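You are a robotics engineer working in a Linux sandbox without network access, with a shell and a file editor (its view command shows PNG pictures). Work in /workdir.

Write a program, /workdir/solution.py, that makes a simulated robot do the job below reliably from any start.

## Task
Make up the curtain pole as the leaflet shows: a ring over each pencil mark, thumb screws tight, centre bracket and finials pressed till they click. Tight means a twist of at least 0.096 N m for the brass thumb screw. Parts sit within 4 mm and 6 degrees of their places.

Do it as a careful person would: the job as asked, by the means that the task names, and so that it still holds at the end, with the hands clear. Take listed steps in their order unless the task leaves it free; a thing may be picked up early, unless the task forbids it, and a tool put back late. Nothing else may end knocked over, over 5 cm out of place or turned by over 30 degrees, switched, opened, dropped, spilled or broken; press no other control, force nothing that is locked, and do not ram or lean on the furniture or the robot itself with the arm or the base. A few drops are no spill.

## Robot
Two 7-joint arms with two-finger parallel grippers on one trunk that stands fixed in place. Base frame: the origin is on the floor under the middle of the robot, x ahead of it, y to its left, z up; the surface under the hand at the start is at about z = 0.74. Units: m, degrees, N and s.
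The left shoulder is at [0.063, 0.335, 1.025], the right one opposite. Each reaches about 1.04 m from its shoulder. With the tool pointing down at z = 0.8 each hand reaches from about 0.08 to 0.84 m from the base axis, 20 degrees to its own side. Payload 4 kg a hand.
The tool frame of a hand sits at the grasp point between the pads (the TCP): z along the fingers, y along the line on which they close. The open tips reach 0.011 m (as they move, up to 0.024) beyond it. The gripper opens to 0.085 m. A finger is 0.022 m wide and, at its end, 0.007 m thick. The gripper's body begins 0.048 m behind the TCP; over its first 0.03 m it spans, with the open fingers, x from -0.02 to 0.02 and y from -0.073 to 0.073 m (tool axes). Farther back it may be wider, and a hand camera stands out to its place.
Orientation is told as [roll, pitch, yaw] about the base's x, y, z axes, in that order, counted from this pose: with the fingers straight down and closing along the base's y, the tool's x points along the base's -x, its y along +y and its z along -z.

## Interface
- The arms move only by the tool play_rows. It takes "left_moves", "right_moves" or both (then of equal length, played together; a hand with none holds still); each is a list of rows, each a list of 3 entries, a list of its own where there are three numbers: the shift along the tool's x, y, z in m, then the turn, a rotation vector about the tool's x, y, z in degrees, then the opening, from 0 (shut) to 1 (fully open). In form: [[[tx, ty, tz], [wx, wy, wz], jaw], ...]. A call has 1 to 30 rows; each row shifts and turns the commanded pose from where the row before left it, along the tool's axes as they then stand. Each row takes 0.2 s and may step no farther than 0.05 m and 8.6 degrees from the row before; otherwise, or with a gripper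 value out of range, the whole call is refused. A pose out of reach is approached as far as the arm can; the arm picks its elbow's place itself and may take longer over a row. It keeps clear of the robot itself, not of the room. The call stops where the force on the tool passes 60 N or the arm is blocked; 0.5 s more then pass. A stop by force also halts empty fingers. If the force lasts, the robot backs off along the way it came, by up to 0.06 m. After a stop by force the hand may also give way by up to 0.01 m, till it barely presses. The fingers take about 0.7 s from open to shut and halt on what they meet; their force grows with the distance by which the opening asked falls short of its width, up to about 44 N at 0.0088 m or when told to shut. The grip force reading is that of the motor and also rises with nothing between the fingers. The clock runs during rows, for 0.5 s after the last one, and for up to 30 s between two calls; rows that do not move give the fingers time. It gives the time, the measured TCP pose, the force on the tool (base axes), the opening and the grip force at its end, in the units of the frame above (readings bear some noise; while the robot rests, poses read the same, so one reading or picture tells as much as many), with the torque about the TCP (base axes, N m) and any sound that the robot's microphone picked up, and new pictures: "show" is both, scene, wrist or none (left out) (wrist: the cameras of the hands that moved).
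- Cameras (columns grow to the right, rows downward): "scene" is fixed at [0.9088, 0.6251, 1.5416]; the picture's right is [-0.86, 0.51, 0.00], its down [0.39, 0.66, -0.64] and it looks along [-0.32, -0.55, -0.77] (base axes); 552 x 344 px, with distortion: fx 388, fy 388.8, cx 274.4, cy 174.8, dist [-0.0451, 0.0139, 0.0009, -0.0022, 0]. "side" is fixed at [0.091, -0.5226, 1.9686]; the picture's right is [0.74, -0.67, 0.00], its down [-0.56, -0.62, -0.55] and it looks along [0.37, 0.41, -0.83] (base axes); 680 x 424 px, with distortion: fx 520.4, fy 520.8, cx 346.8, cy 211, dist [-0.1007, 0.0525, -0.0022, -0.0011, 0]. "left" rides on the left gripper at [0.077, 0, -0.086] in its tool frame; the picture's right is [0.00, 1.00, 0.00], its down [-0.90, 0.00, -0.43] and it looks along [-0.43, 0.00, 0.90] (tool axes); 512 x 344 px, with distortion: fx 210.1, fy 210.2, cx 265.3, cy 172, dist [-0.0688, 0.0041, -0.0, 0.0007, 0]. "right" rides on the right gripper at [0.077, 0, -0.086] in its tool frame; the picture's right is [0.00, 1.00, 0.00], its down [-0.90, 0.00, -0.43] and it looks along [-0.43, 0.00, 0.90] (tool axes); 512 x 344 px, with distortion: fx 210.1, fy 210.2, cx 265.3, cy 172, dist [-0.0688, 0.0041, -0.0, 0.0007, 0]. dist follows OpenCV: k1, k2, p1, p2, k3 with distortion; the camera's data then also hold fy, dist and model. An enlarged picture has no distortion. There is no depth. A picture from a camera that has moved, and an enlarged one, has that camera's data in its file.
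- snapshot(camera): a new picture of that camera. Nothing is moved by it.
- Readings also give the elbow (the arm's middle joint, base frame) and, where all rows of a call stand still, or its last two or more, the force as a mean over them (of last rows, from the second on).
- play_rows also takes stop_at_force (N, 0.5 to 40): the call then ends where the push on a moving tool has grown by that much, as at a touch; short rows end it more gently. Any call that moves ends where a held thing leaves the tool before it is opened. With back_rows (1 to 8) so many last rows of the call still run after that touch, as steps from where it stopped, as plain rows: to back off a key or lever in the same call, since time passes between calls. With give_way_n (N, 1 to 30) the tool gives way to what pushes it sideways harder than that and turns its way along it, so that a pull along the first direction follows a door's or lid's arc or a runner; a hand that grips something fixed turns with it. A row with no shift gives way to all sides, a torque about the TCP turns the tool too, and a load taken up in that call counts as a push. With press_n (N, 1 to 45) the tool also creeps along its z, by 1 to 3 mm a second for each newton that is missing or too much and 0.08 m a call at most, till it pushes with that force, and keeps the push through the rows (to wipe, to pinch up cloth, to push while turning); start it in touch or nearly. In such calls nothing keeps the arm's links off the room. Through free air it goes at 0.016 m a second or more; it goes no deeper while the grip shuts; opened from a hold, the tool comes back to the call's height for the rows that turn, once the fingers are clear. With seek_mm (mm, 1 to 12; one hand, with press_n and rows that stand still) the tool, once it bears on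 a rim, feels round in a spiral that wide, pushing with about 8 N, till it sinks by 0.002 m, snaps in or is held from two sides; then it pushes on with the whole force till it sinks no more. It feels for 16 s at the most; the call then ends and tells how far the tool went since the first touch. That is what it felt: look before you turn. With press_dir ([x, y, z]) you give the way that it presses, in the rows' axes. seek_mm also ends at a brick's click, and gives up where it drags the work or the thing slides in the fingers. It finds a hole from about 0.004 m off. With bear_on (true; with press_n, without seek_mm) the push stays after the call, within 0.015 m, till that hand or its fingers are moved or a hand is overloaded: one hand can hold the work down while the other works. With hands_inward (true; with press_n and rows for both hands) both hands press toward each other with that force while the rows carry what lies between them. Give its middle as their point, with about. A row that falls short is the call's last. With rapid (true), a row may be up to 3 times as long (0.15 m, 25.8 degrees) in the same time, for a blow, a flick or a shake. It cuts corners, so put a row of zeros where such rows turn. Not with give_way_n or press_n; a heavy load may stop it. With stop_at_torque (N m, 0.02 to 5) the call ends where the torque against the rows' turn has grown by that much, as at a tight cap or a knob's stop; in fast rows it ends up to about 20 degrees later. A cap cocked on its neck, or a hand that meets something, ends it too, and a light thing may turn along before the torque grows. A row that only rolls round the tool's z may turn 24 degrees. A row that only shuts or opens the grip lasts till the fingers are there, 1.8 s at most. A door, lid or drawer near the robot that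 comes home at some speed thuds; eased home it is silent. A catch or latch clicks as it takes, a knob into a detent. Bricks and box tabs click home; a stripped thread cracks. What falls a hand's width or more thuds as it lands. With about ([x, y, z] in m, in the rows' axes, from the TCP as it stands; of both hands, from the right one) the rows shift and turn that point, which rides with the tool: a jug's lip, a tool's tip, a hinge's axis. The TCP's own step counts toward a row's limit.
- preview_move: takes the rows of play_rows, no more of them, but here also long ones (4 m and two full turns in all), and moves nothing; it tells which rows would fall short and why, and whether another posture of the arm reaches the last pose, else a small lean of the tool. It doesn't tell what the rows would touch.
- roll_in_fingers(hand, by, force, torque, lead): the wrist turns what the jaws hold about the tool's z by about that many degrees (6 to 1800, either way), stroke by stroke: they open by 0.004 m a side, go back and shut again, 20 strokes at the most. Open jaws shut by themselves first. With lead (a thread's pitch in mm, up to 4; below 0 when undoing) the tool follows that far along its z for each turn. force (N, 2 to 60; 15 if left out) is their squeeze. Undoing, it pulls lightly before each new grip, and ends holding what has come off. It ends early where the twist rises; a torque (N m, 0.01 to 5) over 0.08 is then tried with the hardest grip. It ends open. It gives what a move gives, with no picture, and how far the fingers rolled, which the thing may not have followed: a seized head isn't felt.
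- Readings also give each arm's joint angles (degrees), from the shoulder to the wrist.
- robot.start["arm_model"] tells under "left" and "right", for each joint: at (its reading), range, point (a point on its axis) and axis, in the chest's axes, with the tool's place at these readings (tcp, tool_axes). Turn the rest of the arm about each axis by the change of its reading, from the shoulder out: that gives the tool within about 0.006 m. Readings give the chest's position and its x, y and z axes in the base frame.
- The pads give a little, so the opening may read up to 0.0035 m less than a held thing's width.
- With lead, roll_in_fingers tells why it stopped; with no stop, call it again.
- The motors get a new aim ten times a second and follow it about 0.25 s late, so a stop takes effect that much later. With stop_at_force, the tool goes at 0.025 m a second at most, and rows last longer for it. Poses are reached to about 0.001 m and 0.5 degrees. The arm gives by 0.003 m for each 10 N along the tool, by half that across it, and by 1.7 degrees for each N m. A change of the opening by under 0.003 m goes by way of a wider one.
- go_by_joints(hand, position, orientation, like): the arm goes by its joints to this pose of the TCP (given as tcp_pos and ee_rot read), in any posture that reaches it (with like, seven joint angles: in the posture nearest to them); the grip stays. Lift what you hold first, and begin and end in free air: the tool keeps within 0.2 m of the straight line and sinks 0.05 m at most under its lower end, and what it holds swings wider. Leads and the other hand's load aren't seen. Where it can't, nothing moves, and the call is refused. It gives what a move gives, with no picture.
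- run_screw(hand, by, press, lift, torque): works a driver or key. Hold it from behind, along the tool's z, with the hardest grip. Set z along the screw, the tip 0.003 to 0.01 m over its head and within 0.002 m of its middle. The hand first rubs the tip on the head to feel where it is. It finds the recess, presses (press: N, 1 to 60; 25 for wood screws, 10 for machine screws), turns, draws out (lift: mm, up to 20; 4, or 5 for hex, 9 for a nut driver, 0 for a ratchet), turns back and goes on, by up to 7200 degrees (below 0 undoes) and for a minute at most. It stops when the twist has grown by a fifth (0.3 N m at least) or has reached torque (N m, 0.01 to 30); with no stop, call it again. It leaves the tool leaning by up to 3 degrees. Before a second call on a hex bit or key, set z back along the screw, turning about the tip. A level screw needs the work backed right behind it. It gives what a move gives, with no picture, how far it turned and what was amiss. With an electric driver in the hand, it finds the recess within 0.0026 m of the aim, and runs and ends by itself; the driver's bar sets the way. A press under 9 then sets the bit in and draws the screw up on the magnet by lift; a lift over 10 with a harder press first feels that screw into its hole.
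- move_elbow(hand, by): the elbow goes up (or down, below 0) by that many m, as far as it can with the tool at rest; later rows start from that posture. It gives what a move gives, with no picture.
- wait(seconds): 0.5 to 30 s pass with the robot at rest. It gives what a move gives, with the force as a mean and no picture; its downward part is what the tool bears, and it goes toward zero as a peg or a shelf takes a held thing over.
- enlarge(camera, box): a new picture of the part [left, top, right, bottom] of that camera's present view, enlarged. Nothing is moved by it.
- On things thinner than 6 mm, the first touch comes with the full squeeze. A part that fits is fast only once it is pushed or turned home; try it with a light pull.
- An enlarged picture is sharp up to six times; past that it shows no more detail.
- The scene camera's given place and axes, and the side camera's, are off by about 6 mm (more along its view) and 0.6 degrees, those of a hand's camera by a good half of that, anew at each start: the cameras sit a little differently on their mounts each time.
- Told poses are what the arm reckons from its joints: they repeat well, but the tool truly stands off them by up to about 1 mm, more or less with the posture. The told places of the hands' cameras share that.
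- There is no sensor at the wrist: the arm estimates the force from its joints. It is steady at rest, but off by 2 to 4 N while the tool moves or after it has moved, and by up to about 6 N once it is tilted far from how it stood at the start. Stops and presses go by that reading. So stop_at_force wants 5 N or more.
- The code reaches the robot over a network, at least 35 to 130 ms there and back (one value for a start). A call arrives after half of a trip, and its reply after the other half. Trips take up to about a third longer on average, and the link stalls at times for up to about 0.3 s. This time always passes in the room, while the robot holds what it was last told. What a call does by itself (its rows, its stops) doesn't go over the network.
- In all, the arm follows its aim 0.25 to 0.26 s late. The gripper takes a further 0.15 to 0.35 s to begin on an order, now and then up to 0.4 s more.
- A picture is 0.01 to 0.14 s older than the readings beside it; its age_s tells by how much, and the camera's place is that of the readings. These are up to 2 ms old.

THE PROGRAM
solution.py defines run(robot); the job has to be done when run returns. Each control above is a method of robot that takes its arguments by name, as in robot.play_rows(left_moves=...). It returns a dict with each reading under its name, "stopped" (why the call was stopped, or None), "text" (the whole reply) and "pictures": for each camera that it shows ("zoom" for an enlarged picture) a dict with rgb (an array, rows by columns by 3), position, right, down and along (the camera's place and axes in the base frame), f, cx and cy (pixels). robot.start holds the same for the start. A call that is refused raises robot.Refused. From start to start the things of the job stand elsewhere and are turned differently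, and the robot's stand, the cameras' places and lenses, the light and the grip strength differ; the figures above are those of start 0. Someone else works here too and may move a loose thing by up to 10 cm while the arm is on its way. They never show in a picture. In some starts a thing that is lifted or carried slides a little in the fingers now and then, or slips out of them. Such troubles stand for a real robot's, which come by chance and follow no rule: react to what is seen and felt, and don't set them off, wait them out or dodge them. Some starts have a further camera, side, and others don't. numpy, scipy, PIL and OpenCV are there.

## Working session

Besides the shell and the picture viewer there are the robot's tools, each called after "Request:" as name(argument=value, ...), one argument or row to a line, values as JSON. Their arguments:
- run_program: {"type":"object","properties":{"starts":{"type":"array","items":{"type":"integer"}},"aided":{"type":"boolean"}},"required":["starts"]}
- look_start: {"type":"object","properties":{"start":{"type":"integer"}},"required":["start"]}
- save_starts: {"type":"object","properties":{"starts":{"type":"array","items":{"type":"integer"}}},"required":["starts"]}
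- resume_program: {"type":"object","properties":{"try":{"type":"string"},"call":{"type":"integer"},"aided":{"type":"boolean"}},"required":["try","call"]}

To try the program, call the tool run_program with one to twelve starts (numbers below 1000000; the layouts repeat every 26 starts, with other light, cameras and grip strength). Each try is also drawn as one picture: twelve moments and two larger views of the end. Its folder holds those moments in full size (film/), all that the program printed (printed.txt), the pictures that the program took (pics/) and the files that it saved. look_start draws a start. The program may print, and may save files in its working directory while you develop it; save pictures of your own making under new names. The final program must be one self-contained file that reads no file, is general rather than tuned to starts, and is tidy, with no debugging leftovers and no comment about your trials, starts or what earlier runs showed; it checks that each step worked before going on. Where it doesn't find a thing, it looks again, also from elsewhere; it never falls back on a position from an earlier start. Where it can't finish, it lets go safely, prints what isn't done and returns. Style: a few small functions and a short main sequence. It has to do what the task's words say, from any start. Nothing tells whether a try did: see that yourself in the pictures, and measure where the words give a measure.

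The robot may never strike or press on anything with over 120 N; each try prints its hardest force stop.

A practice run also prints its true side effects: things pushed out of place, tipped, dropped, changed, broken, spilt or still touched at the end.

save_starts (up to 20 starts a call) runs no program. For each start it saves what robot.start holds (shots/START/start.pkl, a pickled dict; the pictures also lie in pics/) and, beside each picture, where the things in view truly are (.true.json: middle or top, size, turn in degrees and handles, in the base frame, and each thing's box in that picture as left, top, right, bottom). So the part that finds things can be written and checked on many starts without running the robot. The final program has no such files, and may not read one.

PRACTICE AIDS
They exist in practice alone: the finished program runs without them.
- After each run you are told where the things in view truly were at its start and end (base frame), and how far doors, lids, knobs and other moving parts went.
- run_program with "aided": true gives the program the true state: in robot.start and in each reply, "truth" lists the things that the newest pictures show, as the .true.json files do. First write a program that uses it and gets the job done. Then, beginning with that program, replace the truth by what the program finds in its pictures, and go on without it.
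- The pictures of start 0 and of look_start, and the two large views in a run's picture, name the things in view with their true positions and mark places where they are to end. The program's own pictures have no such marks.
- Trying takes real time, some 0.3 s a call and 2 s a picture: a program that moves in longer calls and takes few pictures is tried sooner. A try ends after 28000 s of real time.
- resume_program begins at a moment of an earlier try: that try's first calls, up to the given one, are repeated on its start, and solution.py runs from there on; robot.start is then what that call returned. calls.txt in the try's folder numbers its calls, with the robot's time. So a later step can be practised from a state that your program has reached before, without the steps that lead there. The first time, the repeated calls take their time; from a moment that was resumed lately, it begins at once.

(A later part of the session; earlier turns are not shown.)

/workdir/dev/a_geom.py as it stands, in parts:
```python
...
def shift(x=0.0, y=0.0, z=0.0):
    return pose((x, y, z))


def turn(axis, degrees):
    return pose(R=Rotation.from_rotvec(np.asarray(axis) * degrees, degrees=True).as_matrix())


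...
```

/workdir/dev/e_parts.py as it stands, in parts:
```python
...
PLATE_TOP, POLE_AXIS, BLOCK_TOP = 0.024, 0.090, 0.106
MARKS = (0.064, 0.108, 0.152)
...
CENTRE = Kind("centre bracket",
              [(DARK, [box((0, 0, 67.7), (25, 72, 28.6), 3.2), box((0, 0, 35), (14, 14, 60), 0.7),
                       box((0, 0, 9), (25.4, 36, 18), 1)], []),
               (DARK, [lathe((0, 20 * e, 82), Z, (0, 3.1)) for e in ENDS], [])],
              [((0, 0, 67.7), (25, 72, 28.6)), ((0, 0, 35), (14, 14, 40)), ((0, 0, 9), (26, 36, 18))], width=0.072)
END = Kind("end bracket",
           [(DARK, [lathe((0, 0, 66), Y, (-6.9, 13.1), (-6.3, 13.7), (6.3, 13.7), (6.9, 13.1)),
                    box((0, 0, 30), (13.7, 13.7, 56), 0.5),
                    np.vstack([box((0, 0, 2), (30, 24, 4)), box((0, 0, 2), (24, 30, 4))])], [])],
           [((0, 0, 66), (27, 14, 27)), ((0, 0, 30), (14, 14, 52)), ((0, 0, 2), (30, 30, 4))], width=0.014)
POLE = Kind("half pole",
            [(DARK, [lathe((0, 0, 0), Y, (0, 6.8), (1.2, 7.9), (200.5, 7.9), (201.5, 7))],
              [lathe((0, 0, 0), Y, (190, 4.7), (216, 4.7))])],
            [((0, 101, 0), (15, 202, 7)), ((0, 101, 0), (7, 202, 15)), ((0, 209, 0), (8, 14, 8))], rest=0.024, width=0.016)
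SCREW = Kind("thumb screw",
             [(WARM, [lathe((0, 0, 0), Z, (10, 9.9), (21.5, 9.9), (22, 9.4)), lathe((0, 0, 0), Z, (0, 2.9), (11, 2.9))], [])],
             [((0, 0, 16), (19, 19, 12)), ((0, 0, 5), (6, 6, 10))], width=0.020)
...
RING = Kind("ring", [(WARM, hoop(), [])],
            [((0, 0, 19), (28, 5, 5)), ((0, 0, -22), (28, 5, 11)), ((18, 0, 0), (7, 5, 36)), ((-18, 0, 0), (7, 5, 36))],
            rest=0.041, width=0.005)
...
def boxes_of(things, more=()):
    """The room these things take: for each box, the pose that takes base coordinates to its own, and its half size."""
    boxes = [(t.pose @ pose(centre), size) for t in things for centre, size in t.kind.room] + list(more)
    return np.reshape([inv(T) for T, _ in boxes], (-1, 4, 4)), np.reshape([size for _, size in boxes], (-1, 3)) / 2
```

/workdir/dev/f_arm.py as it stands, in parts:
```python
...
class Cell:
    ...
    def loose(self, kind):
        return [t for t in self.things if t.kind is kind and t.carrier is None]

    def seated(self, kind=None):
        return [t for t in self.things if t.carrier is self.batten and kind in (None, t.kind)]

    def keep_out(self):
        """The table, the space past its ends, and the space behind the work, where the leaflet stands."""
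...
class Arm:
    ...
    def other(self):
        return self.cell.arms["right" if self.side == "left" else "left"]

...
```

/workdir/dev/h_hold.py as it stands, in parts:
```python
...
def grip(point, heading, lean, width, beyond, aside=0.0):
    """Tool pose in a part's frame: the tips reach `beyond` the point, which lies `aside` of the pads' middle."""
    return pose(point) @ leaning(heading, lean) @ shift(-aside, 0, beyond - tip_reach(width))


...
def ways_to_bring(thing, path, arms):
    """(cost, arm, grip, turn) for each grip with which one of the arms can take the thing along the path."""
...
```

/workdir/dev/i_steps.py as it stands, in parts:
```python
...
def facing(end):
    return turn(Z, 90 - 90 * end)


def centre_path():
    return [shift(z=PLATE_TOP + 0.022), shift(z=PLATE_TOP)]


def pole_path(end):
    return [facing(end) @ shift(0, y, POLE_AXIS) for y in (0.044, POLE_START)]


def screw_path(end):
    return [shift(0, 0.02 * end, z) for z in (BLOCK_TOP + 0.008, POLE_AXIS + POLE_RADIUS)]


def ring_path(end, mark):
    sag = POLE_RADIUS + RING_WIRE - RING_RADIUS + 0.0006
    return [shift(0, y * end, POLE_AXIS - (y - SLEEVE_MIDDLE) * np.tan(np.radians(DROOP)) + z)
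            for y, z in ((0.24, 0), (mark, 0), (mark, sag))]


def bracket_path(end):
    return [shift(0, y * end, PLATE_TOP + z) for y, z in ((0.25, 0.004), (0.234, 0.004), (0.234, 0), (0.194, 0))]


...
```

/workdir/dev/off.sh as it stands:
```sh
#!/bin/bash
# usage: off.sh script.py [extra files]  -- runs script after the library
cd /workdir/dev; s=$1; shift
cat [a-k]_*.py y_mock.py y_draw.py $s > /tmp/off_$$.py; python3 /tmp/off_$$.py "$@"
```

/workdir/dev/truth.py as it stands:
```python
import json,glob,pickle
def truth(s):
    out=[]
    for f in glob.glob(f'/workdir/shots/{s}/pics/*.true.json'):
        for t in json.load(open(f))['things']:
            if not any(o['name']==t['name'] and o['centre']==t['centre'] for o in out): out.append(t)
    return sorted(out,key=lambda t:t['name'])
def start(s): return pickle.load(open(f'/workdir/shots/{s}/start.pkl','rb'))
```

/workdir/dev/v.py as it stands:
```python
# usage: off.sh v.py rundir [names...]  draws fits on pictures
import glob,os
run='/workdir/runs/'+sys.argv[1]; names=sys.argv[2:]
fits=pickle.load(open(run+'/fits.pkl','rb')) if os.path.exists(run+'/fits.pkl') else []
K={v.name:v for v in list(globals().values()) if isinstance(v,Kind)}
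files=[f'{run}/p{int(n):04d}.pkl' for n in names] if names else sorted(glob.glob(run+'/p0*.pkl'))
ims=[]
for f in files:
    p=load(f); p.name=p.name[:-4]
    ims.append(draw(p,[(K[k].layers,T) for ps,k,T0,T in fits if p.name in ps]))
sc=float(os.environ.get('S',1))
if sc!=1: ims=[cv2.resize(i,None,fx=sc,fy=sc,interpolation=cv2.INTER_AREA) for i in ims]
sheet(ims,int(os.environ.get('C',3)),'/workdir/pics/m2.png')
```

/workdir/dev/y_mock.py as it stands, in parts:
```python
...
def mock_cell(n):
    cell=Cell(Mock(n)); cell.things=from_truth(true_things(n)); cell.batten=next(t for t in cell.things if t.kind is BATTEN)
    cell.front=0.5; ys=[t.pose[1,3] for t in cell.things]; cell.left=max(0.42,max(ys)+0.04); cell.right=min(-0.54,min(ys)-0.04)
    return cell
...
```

```bash
cd /workdir/runs/020_start0; grep -v '^  #' log.txt | cut -c1-330 | grep -v "fit ring" | head -70; grep '^  #' log.txt | sed -n '1,22p' | cut -c1-170; tail -22 log.txt | head -8 | cut -c1-200
```

```text
      TRUE batten [0.78, 0.087, 0.758] -92.0 [('f pole', [0.1, 112.1, 87.0], 80.0, 92), ('f pole', [-2.1, -111.1, 87.0], -82.0, 92)] 
      TRUE batten [0.78, 0.087, 0.758] -92.0 [('f pole', [-2.2, 120.0, 88.0], 86.0, 91), ('f pole', [-2.1, -111.1, 87.0], -82.0, 92)] 
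      TRUE batten [0.78, 0.087, 0.758] -92.0 [('f pole', [-1.9, 111.0, 88.0], 87.0, 91), ('f pole', [-2.1, -111.1, 87.0], -82.0, 92)] 
    fit batten ['p0414'] d=[2.27 0.23 0.03] r=[ 0.01 -0.   -0.07] q=0.98 n=322 at [0.7806 0.0878 0.7398]
      TRUE batten [0.78, 0.087, 0.758] -92.0 [('f pole', [0.2, 110.1, 87.0], 81.0, 92), ('f pole', [1.2, -119.0, 90.0], -87.0, 90)] 
      TRUE batten [0.78, 0.087, 0.758] -92.0 [('f pole', [0.2, 110.1, 87.0], 81.0, 92), ('f pole', [0.8, -110.0, 90.0], -87.0, 90)] 
    fit batten ['p0427'] d=[-2.89  0.59 -0.01] r=[ 0.   -0.    0.17] q=0.98 n=310 at [0.7777 0.0885 0.7398]
   in hand [22.8191 -0.6004 30.9557] [ 0.0165 -0.9998  0.0062]
    fit batten ['p0449'] d=[ 1.63 -0.04  0.07] r=[ 0.    0.   -0.14] q=0.98 n=519 at [0.7794 0.0884 0.7398]
    fit batten ['p0451'] d=[ 0.29 -0.24  0.1 ] r=[ 0.    0.   -0.01] q=1.00 n=367 at [0.7797 0.0881 0.7399]
    AT ring [ 1.3 64.  80. ] y [-0.009  1.     0.005] z [-0.001 -0.005  1.   ]
      TRUE batten [0.78, 0.087, 0.758] -92.0 [('n ring', [0.8, 64.1, 78.0], 1.0, 5)] 
   in hand [23.5749 -0.8347 30.4479] [ 0.0221 -0.9997  0.01  ]
    fit batten ['p0481'] d=[-0.46  0.17  0.07] r=[ 0.  0. -0.] q=1.00 n=494 at [0.7792 0.0883 0.74  ]
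    fit batten ['p0483'] d=[ 0.33 -0.22  0.01] r=[ 0.   -0.    0.01] q=1.00 n=401 at [0.7795 0.0881 0.74  ]
    AT ring [  1.8 107.3  78.3] y [-0.008  1.     0.003] z [-0.001 -0.003  1.   ]
      TRUE batten [0.78, 0.087, 0.758] -92.0 [('n ring', [0.8, 64.1, 78.0], 1.0, 5), ('n ring', [1.3, 107.1, 76.0], 1.0, 6)] 
   in hand [23.6615 -0.2058 31.2554] [ 0.0194 -0.9997  0.0128]
    fit batten ['p0505'] d=[-0.26  0.2   0.01] r=[ 0.   -0.    0.02] q=0.99 n=497 at [0.7793 0.0883 0.74  ]
    fit batten ['p0507'] d=[ 0.14 -0.61 -0.04] r=[-0.   -0.   -0.02] q=0.97 n=398 at [0.7794 0.0877 0.74  ]
    AT ring [  1.3 152.4  76.7] y [-0.006  1.     0.011] z [-0.001 -0.011  1.   ]
      TRUE batten [0.78, 0.087, 0.758] -92.0 [('n ring', [0.8, 64.1, 78.0], 1.0, 5), ('n ring', [1.3, 107.1, 76.0], 1.0, 6), ('n ring', [0.7, 152.1, 75.0], 1.0, 4)] 
   in hand [-0.3062 -0.5829 39.2631] [ 0.0171 -0.9997  0.0157]
    fit batten ['p0528'] d=[-0.23 -0.14 -0.01] r=[ 0.   -0.    0.05] q=1.00 n=90 at [0.7792 0.0876 0.74  ]
    fit batten ['p0530'] d=[-0.13  0.39 -0.04] r=[0.  0.  0.1] q=0.96 n=92 at [0.779  0.0879 0.7399]
    AT ring [  0.3 -63.7  80.5] y [0.014 1.    0.006] z [-0.    -0.006  1.   ]
      TRUE batten [0.78, 0.087, 0.758] -92.0 [('n ring', [0.8, 64.1, 78.0], 1.0, 5), ('n ring', [1.3, 107.1, 76.0], 1.0, 6), ('n ring', [1.2, -64.0, 78.0], 0.0, 1), ('n ring', [0.7, 152.1, 75.0], 1.0, 4)] 
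   in hand [ 0.3171 -0.7971 39.2681] [ 0.0042 -0.9999  0.0133]
    fit batten ['p0556'] d=[-0.08 -0.27 -0.  ] r=[ 0.    0.   -0.02] q=1.00 n=85 at [0.7789 0.0877 0.7399]
    fit batten ['p0558'] d=[-0.32  0.3  -0.13] r=[0.   0.   0.02] q=0.99 n=135 at [0.7786 0.088  0.7398]
    AT ring [   1.1 -108.8   79.5] y [0.004 1.    0.001] z [-0.001 -0.001  1.   ]
      TRUE batten [0.78, 0.087, 0.758] -92.0 [('n ring', [0.8, 64.1, 78.0], 1.0, 5), ('n ring', [1.3, 107.1, 76.0], 1.0, 6), ('n ring', [2.8, -109.0, 76.0], 0.0, 7), ('n ring', [1.2, -64.0, 78.0], -1.0, 1), ('n ring', [0.7, 152.1, 75.0], 1.0, 4)] 
Traceback (most recent call last):
  File "solution.py", line 684, in travel
    reply = self.cell.call("go_by_joints", hand=self.side, position=T[:3, 3].tolist(),
  File "solution.py", line 1011, in _logged
    r = _call(self, control, **k); Dev.calls += 1
  File "solution.py", line 540, in call
    reply = getattr(self.robot, control)(**arguments)
Refused: it found no way there; nothing moved

During handling of the above exception, another exception occurred:

Traceback (most recent call last):
  File "solution.py", line 1070, in run
    try: body(robot)
         ~~~~^^^^^^^
  File "solution.py", line 1123, in run
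    arm,ring,path=fetch(cell,RING,ring_path(end,mark))
                  ~~~~~^^^^^^^^^^^^^^^^^^^^^^^^^^^^^^^
  File "solution.py", line 934, in fetch
    arm.travel(*bringing(kind, places, at_goal @ hold)[0])
    ~~~~~~~~~~^^^^^^^^^^^^^^^^^^^^^^^^^^^^^^^^^^^^^^^^^^^^
  File "solution.py", line 687, in travel
    raise Trouble(f"the {self.side} arm cannot go there: {refusal}")
<run_path>.Trouble: the left arm cannot go there: it found no way there; nothing moved

END real 345 calls 577 pics 40
  #403 606.0 pl l1  [0.6005 0.3803 1.0405] [-0.1 22.1 179.8] F [0.49 1.78 -1.46]  g 0.0304 0.1   
  #404 609.3 go l0  [0.7505 0.2387 0.8931] [-24.8 0.0 88.5] F [0.8 2.0 0.3]  g 0.0304 0.1 [-5, 47, -26, 74, 35, 41, 59]  
  #405 610.5 pl l3  [0.776 0.2374 0.8395] [-24.9 0.0 88.5] F [0.3 1.9 0.0]  g 0.0304 0.1   
  #406 611.9 pl l1  [0.7765 0.2373 0.84] [-25.0 0.3 89.0] F [2.01 1.21 -0.29]  g 0.0156 43.9   
  #407 612.7 pl l1  [0.7761 0.2378 0.8415] [-24.8 0.0 89.2] F [3.3 0.3 -2.6]  g 0.0156 43.6   
  #408 614.1 pl l4  [0.7762 0.2451 0.8414] [-24.8 0.1 89.1] F [3.4 0.4 -1.3]  g 0.0156 43.3   
  #410 616.0 pl l6  [0.7766 0.2356 0.8419] [-24.9 0.0 88.9] F [2.9 4.5 0.0]  g 0.0156 43.1   
  #412 617.3 pl l1  [0.7762 0.2344 0.843] [-24.9 0.0 88.4] F [1.77 3.31 -0.86]  g 0.0304 0.2   
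  #413 618.5 pl l3  [0.7503 0.2363 0.8966] [-24.9 0.0 88.5] F [1.5 1.0 -1.7]  g 0.0304 0.0   
  #415 622.0 go l0  [0.5999 0.3803 1.0406] [0.1 22.0 179.8] F [1.1 1.8 -1.1]  g 0.0304 0.1 [-8, 18, -1, 90, -3, 50, 9]  
  #416 623.8 pl r1  [0.5999 -0.3798 1.0397] [-0.1 22.1 -179.9] F [-0.43 -0.84 -0.23]  g 0.0296 0.0   
  #417 626.7 go r0  [0.7444 -0.0614 0.8928] [25.0 -0.2 -91.7] F [0.4 -0.5 0.1]  g 0.0296 0.1 [16, 53, -24, 60, 41, 52, 40]  
  #418 627.9 pl r3  [0.7693 -0.0616 0.8391] [25.0 -0.1 -91.8] F [-0.7 1.0 0.4]  g 0.0296 0.2   
  #419 629.3 pl r1  [0.7692 -0.0618 0.8389] [24.9 0.0 -91.9] F [-0.04 0.47 0.29]  g 0.0156 43.5   
  #420 630.1 pl r1  [0.7696 -0.0618 0.8408] [24.9 -0.5 -91.9] F [1.2 0.7 -2.0]  g 0.0156 43.5   
  #421 631.5 pl r4  [0.7693 -0.0694 0.8422] [24.9 -0.3 -91.7] F [1.4 1.1 -2.0]  g 0.0156 43.1   
  #423 633.4 pl r6  [0.7702 -0.0612 0.8421] [24.9 -0.3 -91.7] F [-0.5 -3.3 -0.8]  g 0.0156 43.5   
  #425 634.7 pl r1  [0.7697 -0.0592 0.8427] [25.1 0.1 -91.7] F [-0.12 -0.26 -1.17]  g 0.0304 0.0   
  #426 636.0 pl r3  [0.7446 -0.0588 0.8975] [25.2 0.1 -91.8] F [-0.1 0.4 0.0]  g 0.0304 0.1   
  #428 639.1 go r0  [0.6001 -0.3801 1.0402] [0.1 22.4 -179.9] F [0.6 -0.9 -1.2]  g 0.0304 0.1 [-25, 20, -25, 90, 10, 50, -2]  
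  #429 641.4 go l0  [0.532 0.4448 0.869] [-0.3 18.1 179.2] F [1.3 0.9 0.8]  g 0.0304 0.0 [-31, 28, -19, 112, 10, 24, 8]  
  #430 642.8 pl l1  [0.532 0.4448 0.869] [-0.2 18.1 178.7] F [1.68 0.59 0.73]  g 0.0503 0.1   
           ~~~~~~~~~~~~^^
Refused: it found no way there; nothing moved

During handling of the above exception, another exception occurred:

Traceback (most recent call last):
```

```bash
cd /workdir/dev; python3 - <<'E'
from truth import truth
for s in range(26):
    t=truth(s)
    print(s,[x['tilt'] for x in t if 'ring' in x['name']], [(x['centre'][:2],x['yaw']) for x in t if 'batten' in x['name']])
print([x for x in truth(0) if 'ring' in x['name']][0])
print([x for x in truth(0) if 'pole' in x['name']][0])
print([x for x in truth(0) if 'finial' in x['name']][0])
print([x for x in truth(0) if 'end' in x['name']][0])
E
grep "fit ring" ../runs/020_start0/log.txt | cut -c1-130 | head -30; S=0.7 C=4 ./off.sh v.py 020_start0 $(ls ../runs/020_start0/p0*.pkl | sed -n '3,10p;24,31p' | sed 's/.*p0//;s/.pkl//')
```

```text
0 [0, 0, 0, 0, 0, 0] [([0.783, 0.087], -91.0)]
1 [0, 0, 0, 0, 0, 0] [([0.775, -0.169], 91.0)]
2 [0, 0, 0, 0, 0, 0] [([0.805, -0.075], -84.0)]
3 [0, 0, 0, 0, 0, 0] [([0.834, -0.227], 83.0)]
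4 [0, 0, 0, 0, 0, 0] [([0.794, 0.05], 92.0)]
5 [0, 0, 0, 0, 0, 0] [([0.781, -0.051], -77.0)]
6 [0, 0, 0, 0, 0, 0] [([0.722, -0.119], -90.0)]
7 [0, 0, 0, 0, 0, 0] [([0.794, 0.01], -91.0)]
8 [0, 0, 0, 0, 0, 0] [([0.809, 0.015], -90.0)]
9 [0, 0, 0, 0, 0, 0] [([0.812, -0.092], 82.0)]
10 [0, 0, 0, 0, 0, 0] [([0.857, -0.108], 98.0)]
11 [0, 0, 0, 0, 0, 0] [([0.763, -0.026], -76.0)]
12 [0, 0, 0, 0, 0, 0] [([0.792, -0.141], 103.0)]
13 [0, 0, 0, 0, 0, 0] [([0.888, -0.1], 89.0)]
14 [0, 0, 0, 0, 0, 0] [([0.809, -0.085], 90.0)]
15 [0, 0, 0, 0, 0, 0] [([0.821, -0.077], -101.0)]
16 [0, 0, 0, 0, 0, 0] [([0.799, -0.121], -89.0)]
17 [0, 0, 0, 0, 0, 0] [([0.814, 0.037], -78.0)]
18 [0, 0, 0, 0, 0, 0] [([0.812, -0.124], -104.0)]
19 [0, 0, 0, 0, 0, 0] [([0.791, -0.086], -92.0)]
20 [0, 0, 0, 0, 0, 0] [([0.803, -0.01], -100.0)]
21 [0, 0, 0, 0, 0, 0] [([0.808, 0.001], -88.0)]
22 [0, 0, 0, 0, 0, 0] [([0.856, -0.06], -87.0)]
23 [0, 0, 0, 0, 0, 0] [([0.847, -0.044], -89.0)]
24 [0, 0, 0, 0, 0, 0] [([0.86, -0.005], 99.0)]
25 [0, 0, 0, 0, 0, 0] [([0.778, -0.028], -86.0)]
{'name': 'brass curtain ring', 'centre': [0.585, 0.444, 0.778], 'size': [0.005, 0.043, 0.049], 'yaw': -91.0, 'tilt': 0, 'foot_top_z': [0.754, 0.803], 'box': [247, 130, 258, 142]}
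{'name': 'half pole', 'centre': [0.586, -0.022, 0.764], 'size': [0.016, 0.016, 0.216], 'yaw': -162.0, 'tilt': 90, 'foot_top_z': [0.755, 0.773], 'box': [322, 220, 393, 259]}
{'name': 'brass ball finial', 'centre': [0.704, -0.262, 0.765], 'size': [0.033, 0.033, 0.05], 'yaw': -95.0, 'tilt': 0, 'foot_top_z': [0.74, 0.789], 'box': [447, 264, 461, 281]}
{'name': 'end bracket', 'centre': [0.855, 0.058, 0.779], 'size': [0.03, 0.03, 0.079], 'yaw': -6.0, 'tilt': 0, 'foot_top_z': [0.74, 0.819]}
    fit ring ['p0431'] d=[-0.84  1.3  -0.23] r=[0.32 0.12 0.02] q=0.86 n=196 at [0.5842 0.4453 0.7808]
    fit ring ['p0439'] d=[-0.34 -0.23 -0.18] r=[-0.92  0.19  0.08] q=0.93 n=215 at [0.5838 0.4451 0.7806]
    fit ring ['p0445'] d=[ 0.    0.58 -0.  ] r=[ 0.05 -0.06 -1.18] q=0.96 n=164 at [0.5838 0.4456 0.7806]
    fit ring ['p0448'] d=[0.24 0.24 0.12] r=[-0.07 -0.07 -0.01] q=1.00 n=205 at [0.7841 0.3288 0.8607]
    fit ring ['p0459'] d=[ 1.27  0.02 -0.54] r=[ 0.29 -0.06  0.52] q=1.00 n=264 at [0.7828 0.1521 0.8199]
    fit ring ['p0463'] d=[-0.56  1.37 -0.19] r=[-0.2   0.07 -0.18] q=0.99 n=200 at [0.5834 0.4114 0.7808]
    fit ring ['p0471'] d=[-0.33 -0.52 -0.2 ] r=[-0.74  0.09  0.23] q=0.93 n=216 at [0.5831 0.4109 0.7806]
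    fit ring ['p0477'] d=[ 0.23  0.84 -0.01] r=[-0.28 -0.03 -1.66] q=0.94 n=163 at [0.5833 0.4117 0.7806]
    fit ring ['p0480'] d=[ 0.29 -0.21  0.07] r=[ 0.23  0.05 -0.1 ] q=1.00 n=212 at [0.7875 0.3286 0.8612]
    fit ring ['p0487'] d=[ 1.76 -0.68 -0.43] r=[ 0.16 -0.05  0.46] q=1.00 n=262 at [0.7844 0.1953 0.8184]
    fit ring ['p0491'] d=[-0.36  0.83 -0.19] r=[-0.1  -0.06 -0.2 ] q=1.00 n=196 at [0.5816 0.2748 0.7808]
    fit ring ['p0495'] d=[-0.54 -0.47 -0.07] r=[-0.99  0.05  0.68] q=0.91 n=215 at [0.5811 0.2744 0.7807]
    fit ring ['p0501'] d=[ 0.17  0.77 -0.13] r=[-0.64 -0.06 -1.43] q=0.97 n=170 at [0.5813 0.2751 0.7806]
    fit ring ['p0504'] d=[0.09 0.09 0.13] r=[ 0.18 -0.05 -0.12] q=1.00 n=211 at [0.7874 0.3282 0.8606]
    fit ring ['p0511'] d=[ 1.31  0.43 -0.31] r=[ 0.65 -0.05  0.33] q=1.00 n=262 at [0.7851 0.24   0.8167]
    fit ring ['p0515'] d=[-1.03  1.08 -0.17] r=[-0.   -0.14  0.51] q=0.94 n=190 at [0.582  0.3091 0.7808]
    fit ring ['p0519'] d=[-0.34  0.32 -0.21] r=[-0.07  0.18 -0.01] q=1.00 n=220 at [0.5816 0.3094 0.7806]
    fit ring ['p0522'] d=[ 0.    0.77 -0.12] r=[ 0.34  0.03 -0.93] q=0.96 n=123 at [0.5816 0.3102 0.7805]
    fit ring ['p0527'] d=[0.12 0.03 0.11] r=[-0.22  0.04  0.09] q=0.95 n=131 at [ 0.7732 -0.1521  0.8609]
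    fit ring ['p0534'] d=[ 0.33  0.32 -0.01] r=[ 0.35 -0.03 -0.78] q=1.00 n=240 at [0.7777 0.0243 0.8204]
    fit ring ['p0538'] d=[-1.06  0.88 -0.2 ] r=[-0.32 -0.17  0.27] q=1.00 n=186 at [0.5819 0.3429 0.7808]
    fit ring ['p0544'] d=[ 0.11  0.31 -0.29] r=[0.65 0.14 0.35] q=0.94 n=223 at [0.582  0.3432 0.7805]
    fit ring ['p0550'] d=[-0.11  0.31 -0.11] r=[ 0.09  0.16 -0.95] q=1.00 n=125 at [0.5819 0.3435 0.7804]
    fit ring ['p0555'] d=[ 0.36 -0.02  0.06] r=[ 0.    0.17 -0.07] q=0.94 n=129 at [ 0.7733 -0.1508  0.8605]
    fit ring ['p0565'] d=[ 1.11 -0.85  0.77] r=[ 0.08 -0.08 -0.21] q=0.99 n=247 at [ 0.7769 -0.0209  0.8193]
    fit ring ['p0569'] d=[-0.63  1.38 -0.2 ] r=[ 0.16 -0.05 -0.72] q=0.98 n=202 at [0.5834 0.3774 0.7808]
    fit ring ['p0573'] d=[-0.04 -0.64 -0.06] r=[-0.3   0.02  0.32] q=0.92 n=229 at [0.5833 0.3767 0.7807]
    fit ring ['p0575'] d=[-0.63  0.79 -0.14] r=[ 0.03  0.07 -1.02] q=1.00 n=171 at [0.5827 0.3775 0.7806]
```

View /workdir/pics/m2.png

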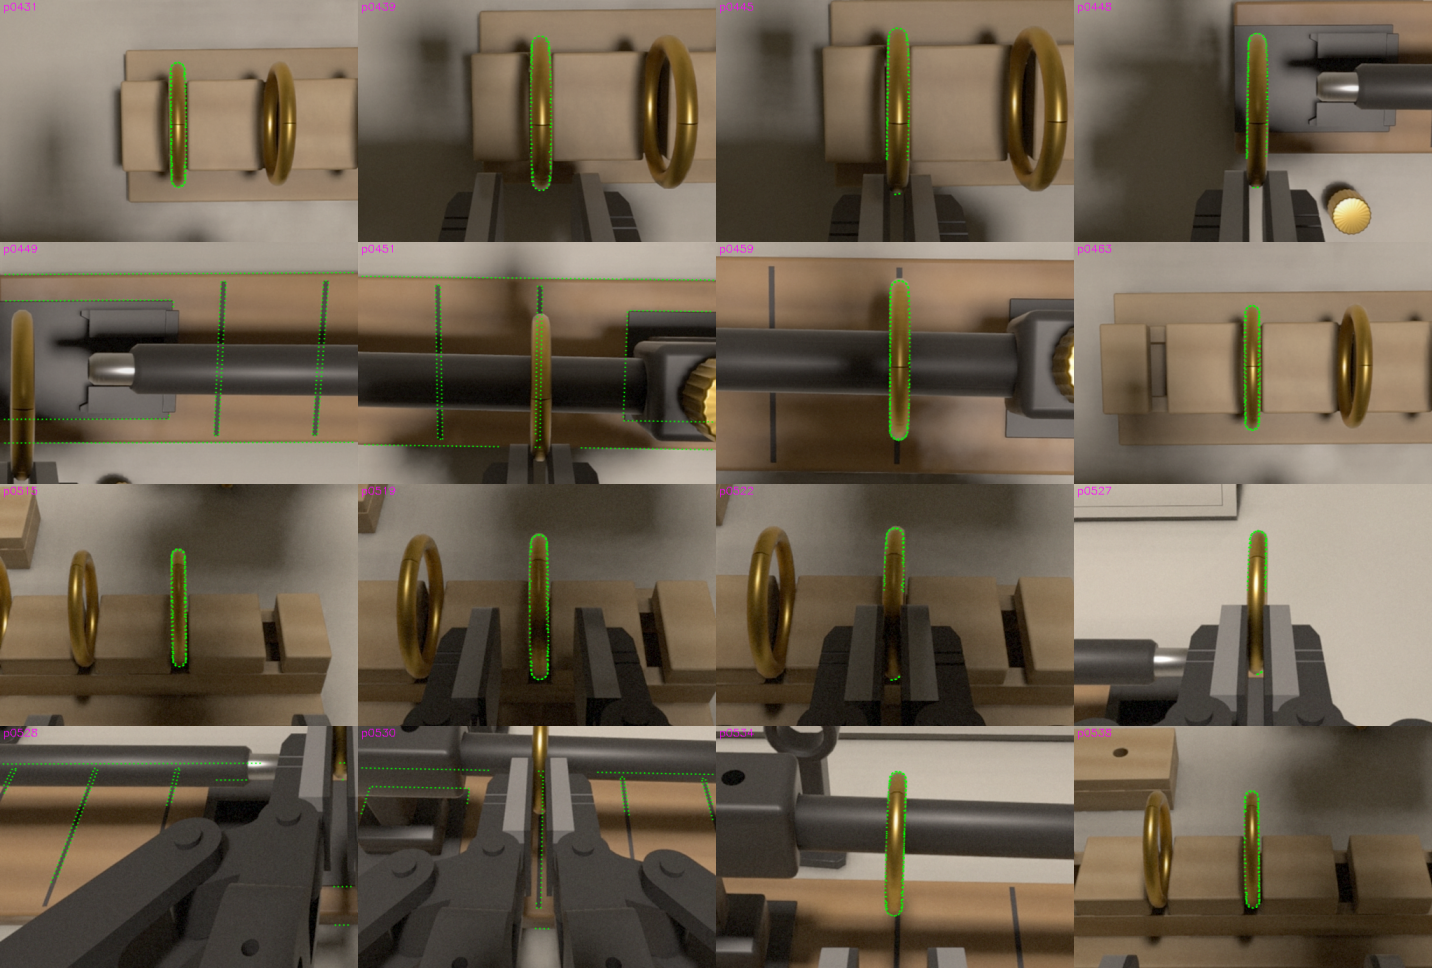

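```bash
cd /workdir/dev; cat > /tmp/t5.py <<'E'
def hand_boxes(T,gap):
    return [(T@shift(*c),np.array(s)) for c,s in (((0,0,0.005),(0.03,gap+0.03,0.045)),((0,0,-0.05),(0.042,gap*0.6+0.085,0.07)),((0,0,-0.2),(0.088,0.088,0.24)),((0.07,0,-0.135),(0.07,0.09,0.125)))]
for n in range(26):
    c=mock_cell(n); B=c.batten.pose; out=[]
    def seat(kind,T):
        t=c.loose(kind)[0]; t.carrier=c.batten; t.local=T
    seat(CENTRE,centre_path()[-1])
    for e in (1,-1):
        seat(POLE,pole_path(e)[-1]); seat(SCREW,screw_path(e)[-1])
        for m in MARKS: seat(RING,ring_path(e,m)[-1])
    for e,a in ((1,c.arms['left']),(-1,c.arms['right'])):
        P=[B@T for T in bracket_path(e)]; t=c.loose(END)[0]
        ways=ways_to_bring(t,P,[a])
        cost,_,hold,S=ways[0]
        pole=[p for p in c.seated(POLE) if p.local[1,1]*e>0][0]
        ob=boxes_of([t for t in c.things if t is not pole],c.keep_out()+hand_boxes(P[-1]@S@hold,0.014))
        res=[]
        for y,roll,skew,s in itertools.product((0.086,0.13),(0,20,40,55,70),(0,15,30,40),(1,-1)):
            T=B@shift(0,y*e,POLE_AXIS)@turn(Y,-roll)@facing(e)@grip((0,0,0),90*s,s*skew,0.016,0.008)
            res.append((round(a.other.cost([T@shift(z=-0.06),T],[0.03],ob),1),y,roll,skew,s))
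        res.sort()
        out.append(f"{cost:.0f} l{round(np.degrees(np.arctan2(hold[2,0],-hold[2,2])))} {res[0]} {[r for r in res if r[1]==0.13][0]}")
    print(n,*out,sep=' | ')
E
./off.sh /tmp/t5.py | sed 's/np.float64//g'
```

```text
0 | 1 l70 ((0.2), 0.086, 70, 0, -1) ((2.0), 0.13, 55, 15, -1) | 1 l70 ((0.2), 0.086, 70, 0, -1) ((1.9), 0.13, 55, 15, -1)
1 | 1 l70 ((0.2), 0.086, 70, 0, -1) ((1.9), 0.13, 55, 15, -1) | 1 l70 ((1.7), 0.086, 70, 15, -1) (inf, 0.13, 0, 0, -1)
2 | 1 l70 ((0.2), 0.086, 70, 0, -1) ((2.0), 0.13, 55, 15, -1) | 1 l70 ((0.6), 0.086, 55, 0, -1) ((2.0), 0.13, 55, 15, -1)
3 | 1 l70 ((0.2), 0.086, 70, 0, -1) ((1.9), 0.13, 55, 15, -1) | 6 l55 ((2.0), 0.086, 70, 15, -1) (inf, 0.13, 0, 0, -1)
4 | 1 l70 ((0.2), 0.086, 70, 0, -1) ((2.0), 0.13, 55, 15, -1) | 1 l62 ((0.2), 0.086, 70, 0, -1) ((1.9), 0.13, 70, 15, -1)
5 | 1 l70 ((0.2), 0.086, 70, 0, -1) ((2.0), 0.13, 55, 15, -1) | 1 l70 ((0.2), 0.086, 70, 0, -1) ((2.0), 0.13, 55, 15, -1)
6 | 1 l70 ((0.2), 0.086, 70, 0, -1) ((1.9), 0.13, 55, 15, -1) | 2 l70 ((0.2), 0.086, 70, 0, -1) ((2.0), 0.13, 55, 15, -1)
7 | 1 l70 ((0.3), 0.086, 70, 0, -1) ((2.4), 0.13, 40, 15, -1) | 1 l62 ((0.2), 0.086, 70, 0, -1) ((1.9), 0.13, 70, 15, -1)
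8 | 1 l70 ((0.2), 0.086, 70, 0, -1) ((1.9), 0.13, 55, 15, -1) | 1 l62 ((0.4), 0.086, 55, 0, -1) ((1.9), 0.13, 70, 15, -1)
9 | 1 l70 ((0.2), 0.086, 70, 0, -1) ((1.9), 0.13, 55, 15, -1) | 1 l62 ((0.2), 0.086, 70, 0, -1) ((1.9), 0.13, 70, 15, -1)
10 | 1 l70 ((0.2), 0.086, 70, 0, -1) ((1.9), 0.13, 55, 15, -1) | 1 l62 ((1.7), 0.086, 70, 15, -1) (inf, 0.13, 0, 0, -1)
11 | 1 l70 ((0.2), 0.086, 70, 0, -1) ((1.9), 0.13, 55, 15, -1) | 1 l70 ((0.2), 0.086, 70, 0, -1) ((2.0), 0.13, 55, 15, -1)
12 | 1 l70 ((0.3), 0.086, 70, 0, -1) ((2.0), 0.13, 55, 15, -1) | 1 l70 ((1.7), 0.086, 70, 15, -1) (inf, 0.13, 0, 0, -1)
13 | 1 l70 ((0.2), 0.086, 70, 0, -1) ((2.0), 0.13, 55, 15, -1) | 2 l62 ((1.7), 0.086, 70, 15, -1) ((2.2), 0.13, 70, 15, -1)
14 | 1 l70 ((0.3), 0.086, 70, 0, -1) ((1.9), 0.13, 55, 15, -1) | 1 l70 ((0.2), 0.086, 70, 0, -1) ((1.9), 0.13, 55, 15, -1)
15 | 1 l70 ((0.2), 0.086, 70, 0, -1) ((1.9), 0.13, 55, 15, -1) | 1 l70 ((0.2), 0.086, 70, 0, -1) ((2.0), 0.13, 55, 15, -1)
16 | 1 l70 ((0.2), 0.086, 70, 0, -1) ((1.9), 0.13, 55, 15, -1) | 1 l62 ((0.2), 0.086, 70, 0, -1) ((1.9), 0.13, 70, 15, -1)
17 | 1 l70 ((0.2), 0.086, 70, 0, -1) ((2.0), 0.13, 55, 15, -1) | 1 l70 ((0.2), 0.086, 70, 0, -1) ((1.9), 0.13, 55, 15, -1)
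18 | 1 l70 ((0.2), 0.086, 70, 0, -1) ((2.0), 0.13, 55, 15, -1) | 4 l55 ((0.2), 0.086, 70, 0, -1) ((1.9), 0.13, 70, 15, -1)
19 | 1 l70 ((0.2), 0.086, 70, 0, -1) ((2.0), 0.13, 55, 15, -1) | 1 l70 ((0.2), 0.086, 70, 0, -1) ((2.5), 0.13, 40, 15, -1)
20 | 1 l70 ((0.2), 0.086, 70, 0, -1) ((1.9), 0.13, 55, 15, -1) | 1 l70 ((0.2), 0.086, 70, 0, -1) ((2.0), 0.13, 55, 15, -1)
21 | 1 l70 ((0.2), 0.086, 70, 0, -1) ((2.0), 0.13, 55, 15, -1) | 1 l70 ((0.2), 0.086, 70, 0, -1) ((2.0), 0.13, 55, 15, -1)
22 | 1 l70 ((0.2), 0.086, 70, 0, -1) ((1.9), 0.13, 55, 15, -1) | 1 l70 ((1.1), 0.086, 55, 0, -1) ((2.1), 0.13, 55, 15, -1)
23 | 1 l70 ((0.2), 0.086, 70, 0, -1) ((1.9), 0.13, 55, 15, -1) | 4 l62 ((0.2), 0.086, 70, 0, -1) ((1.9), 0.13, 70, 15, -1)
24 | 1 l70 ((0.2), 0.086, 70, 0, -1) ((2.0), 0.13, 55, 15, -1) | 1 l70 ((0.7), 0.086, 55, 0, -1) ((2.9), 0.13, 55, 15, -1)
25 | 1 l70 ((0.2), 0.086, 70, 0, -1) ((2.0), 0.13, 55, 15, -1) | 1 l62 ((0.2), 0.086, 70, 0, -1) ((1.9), 0.13, 70, 15, -1)
```

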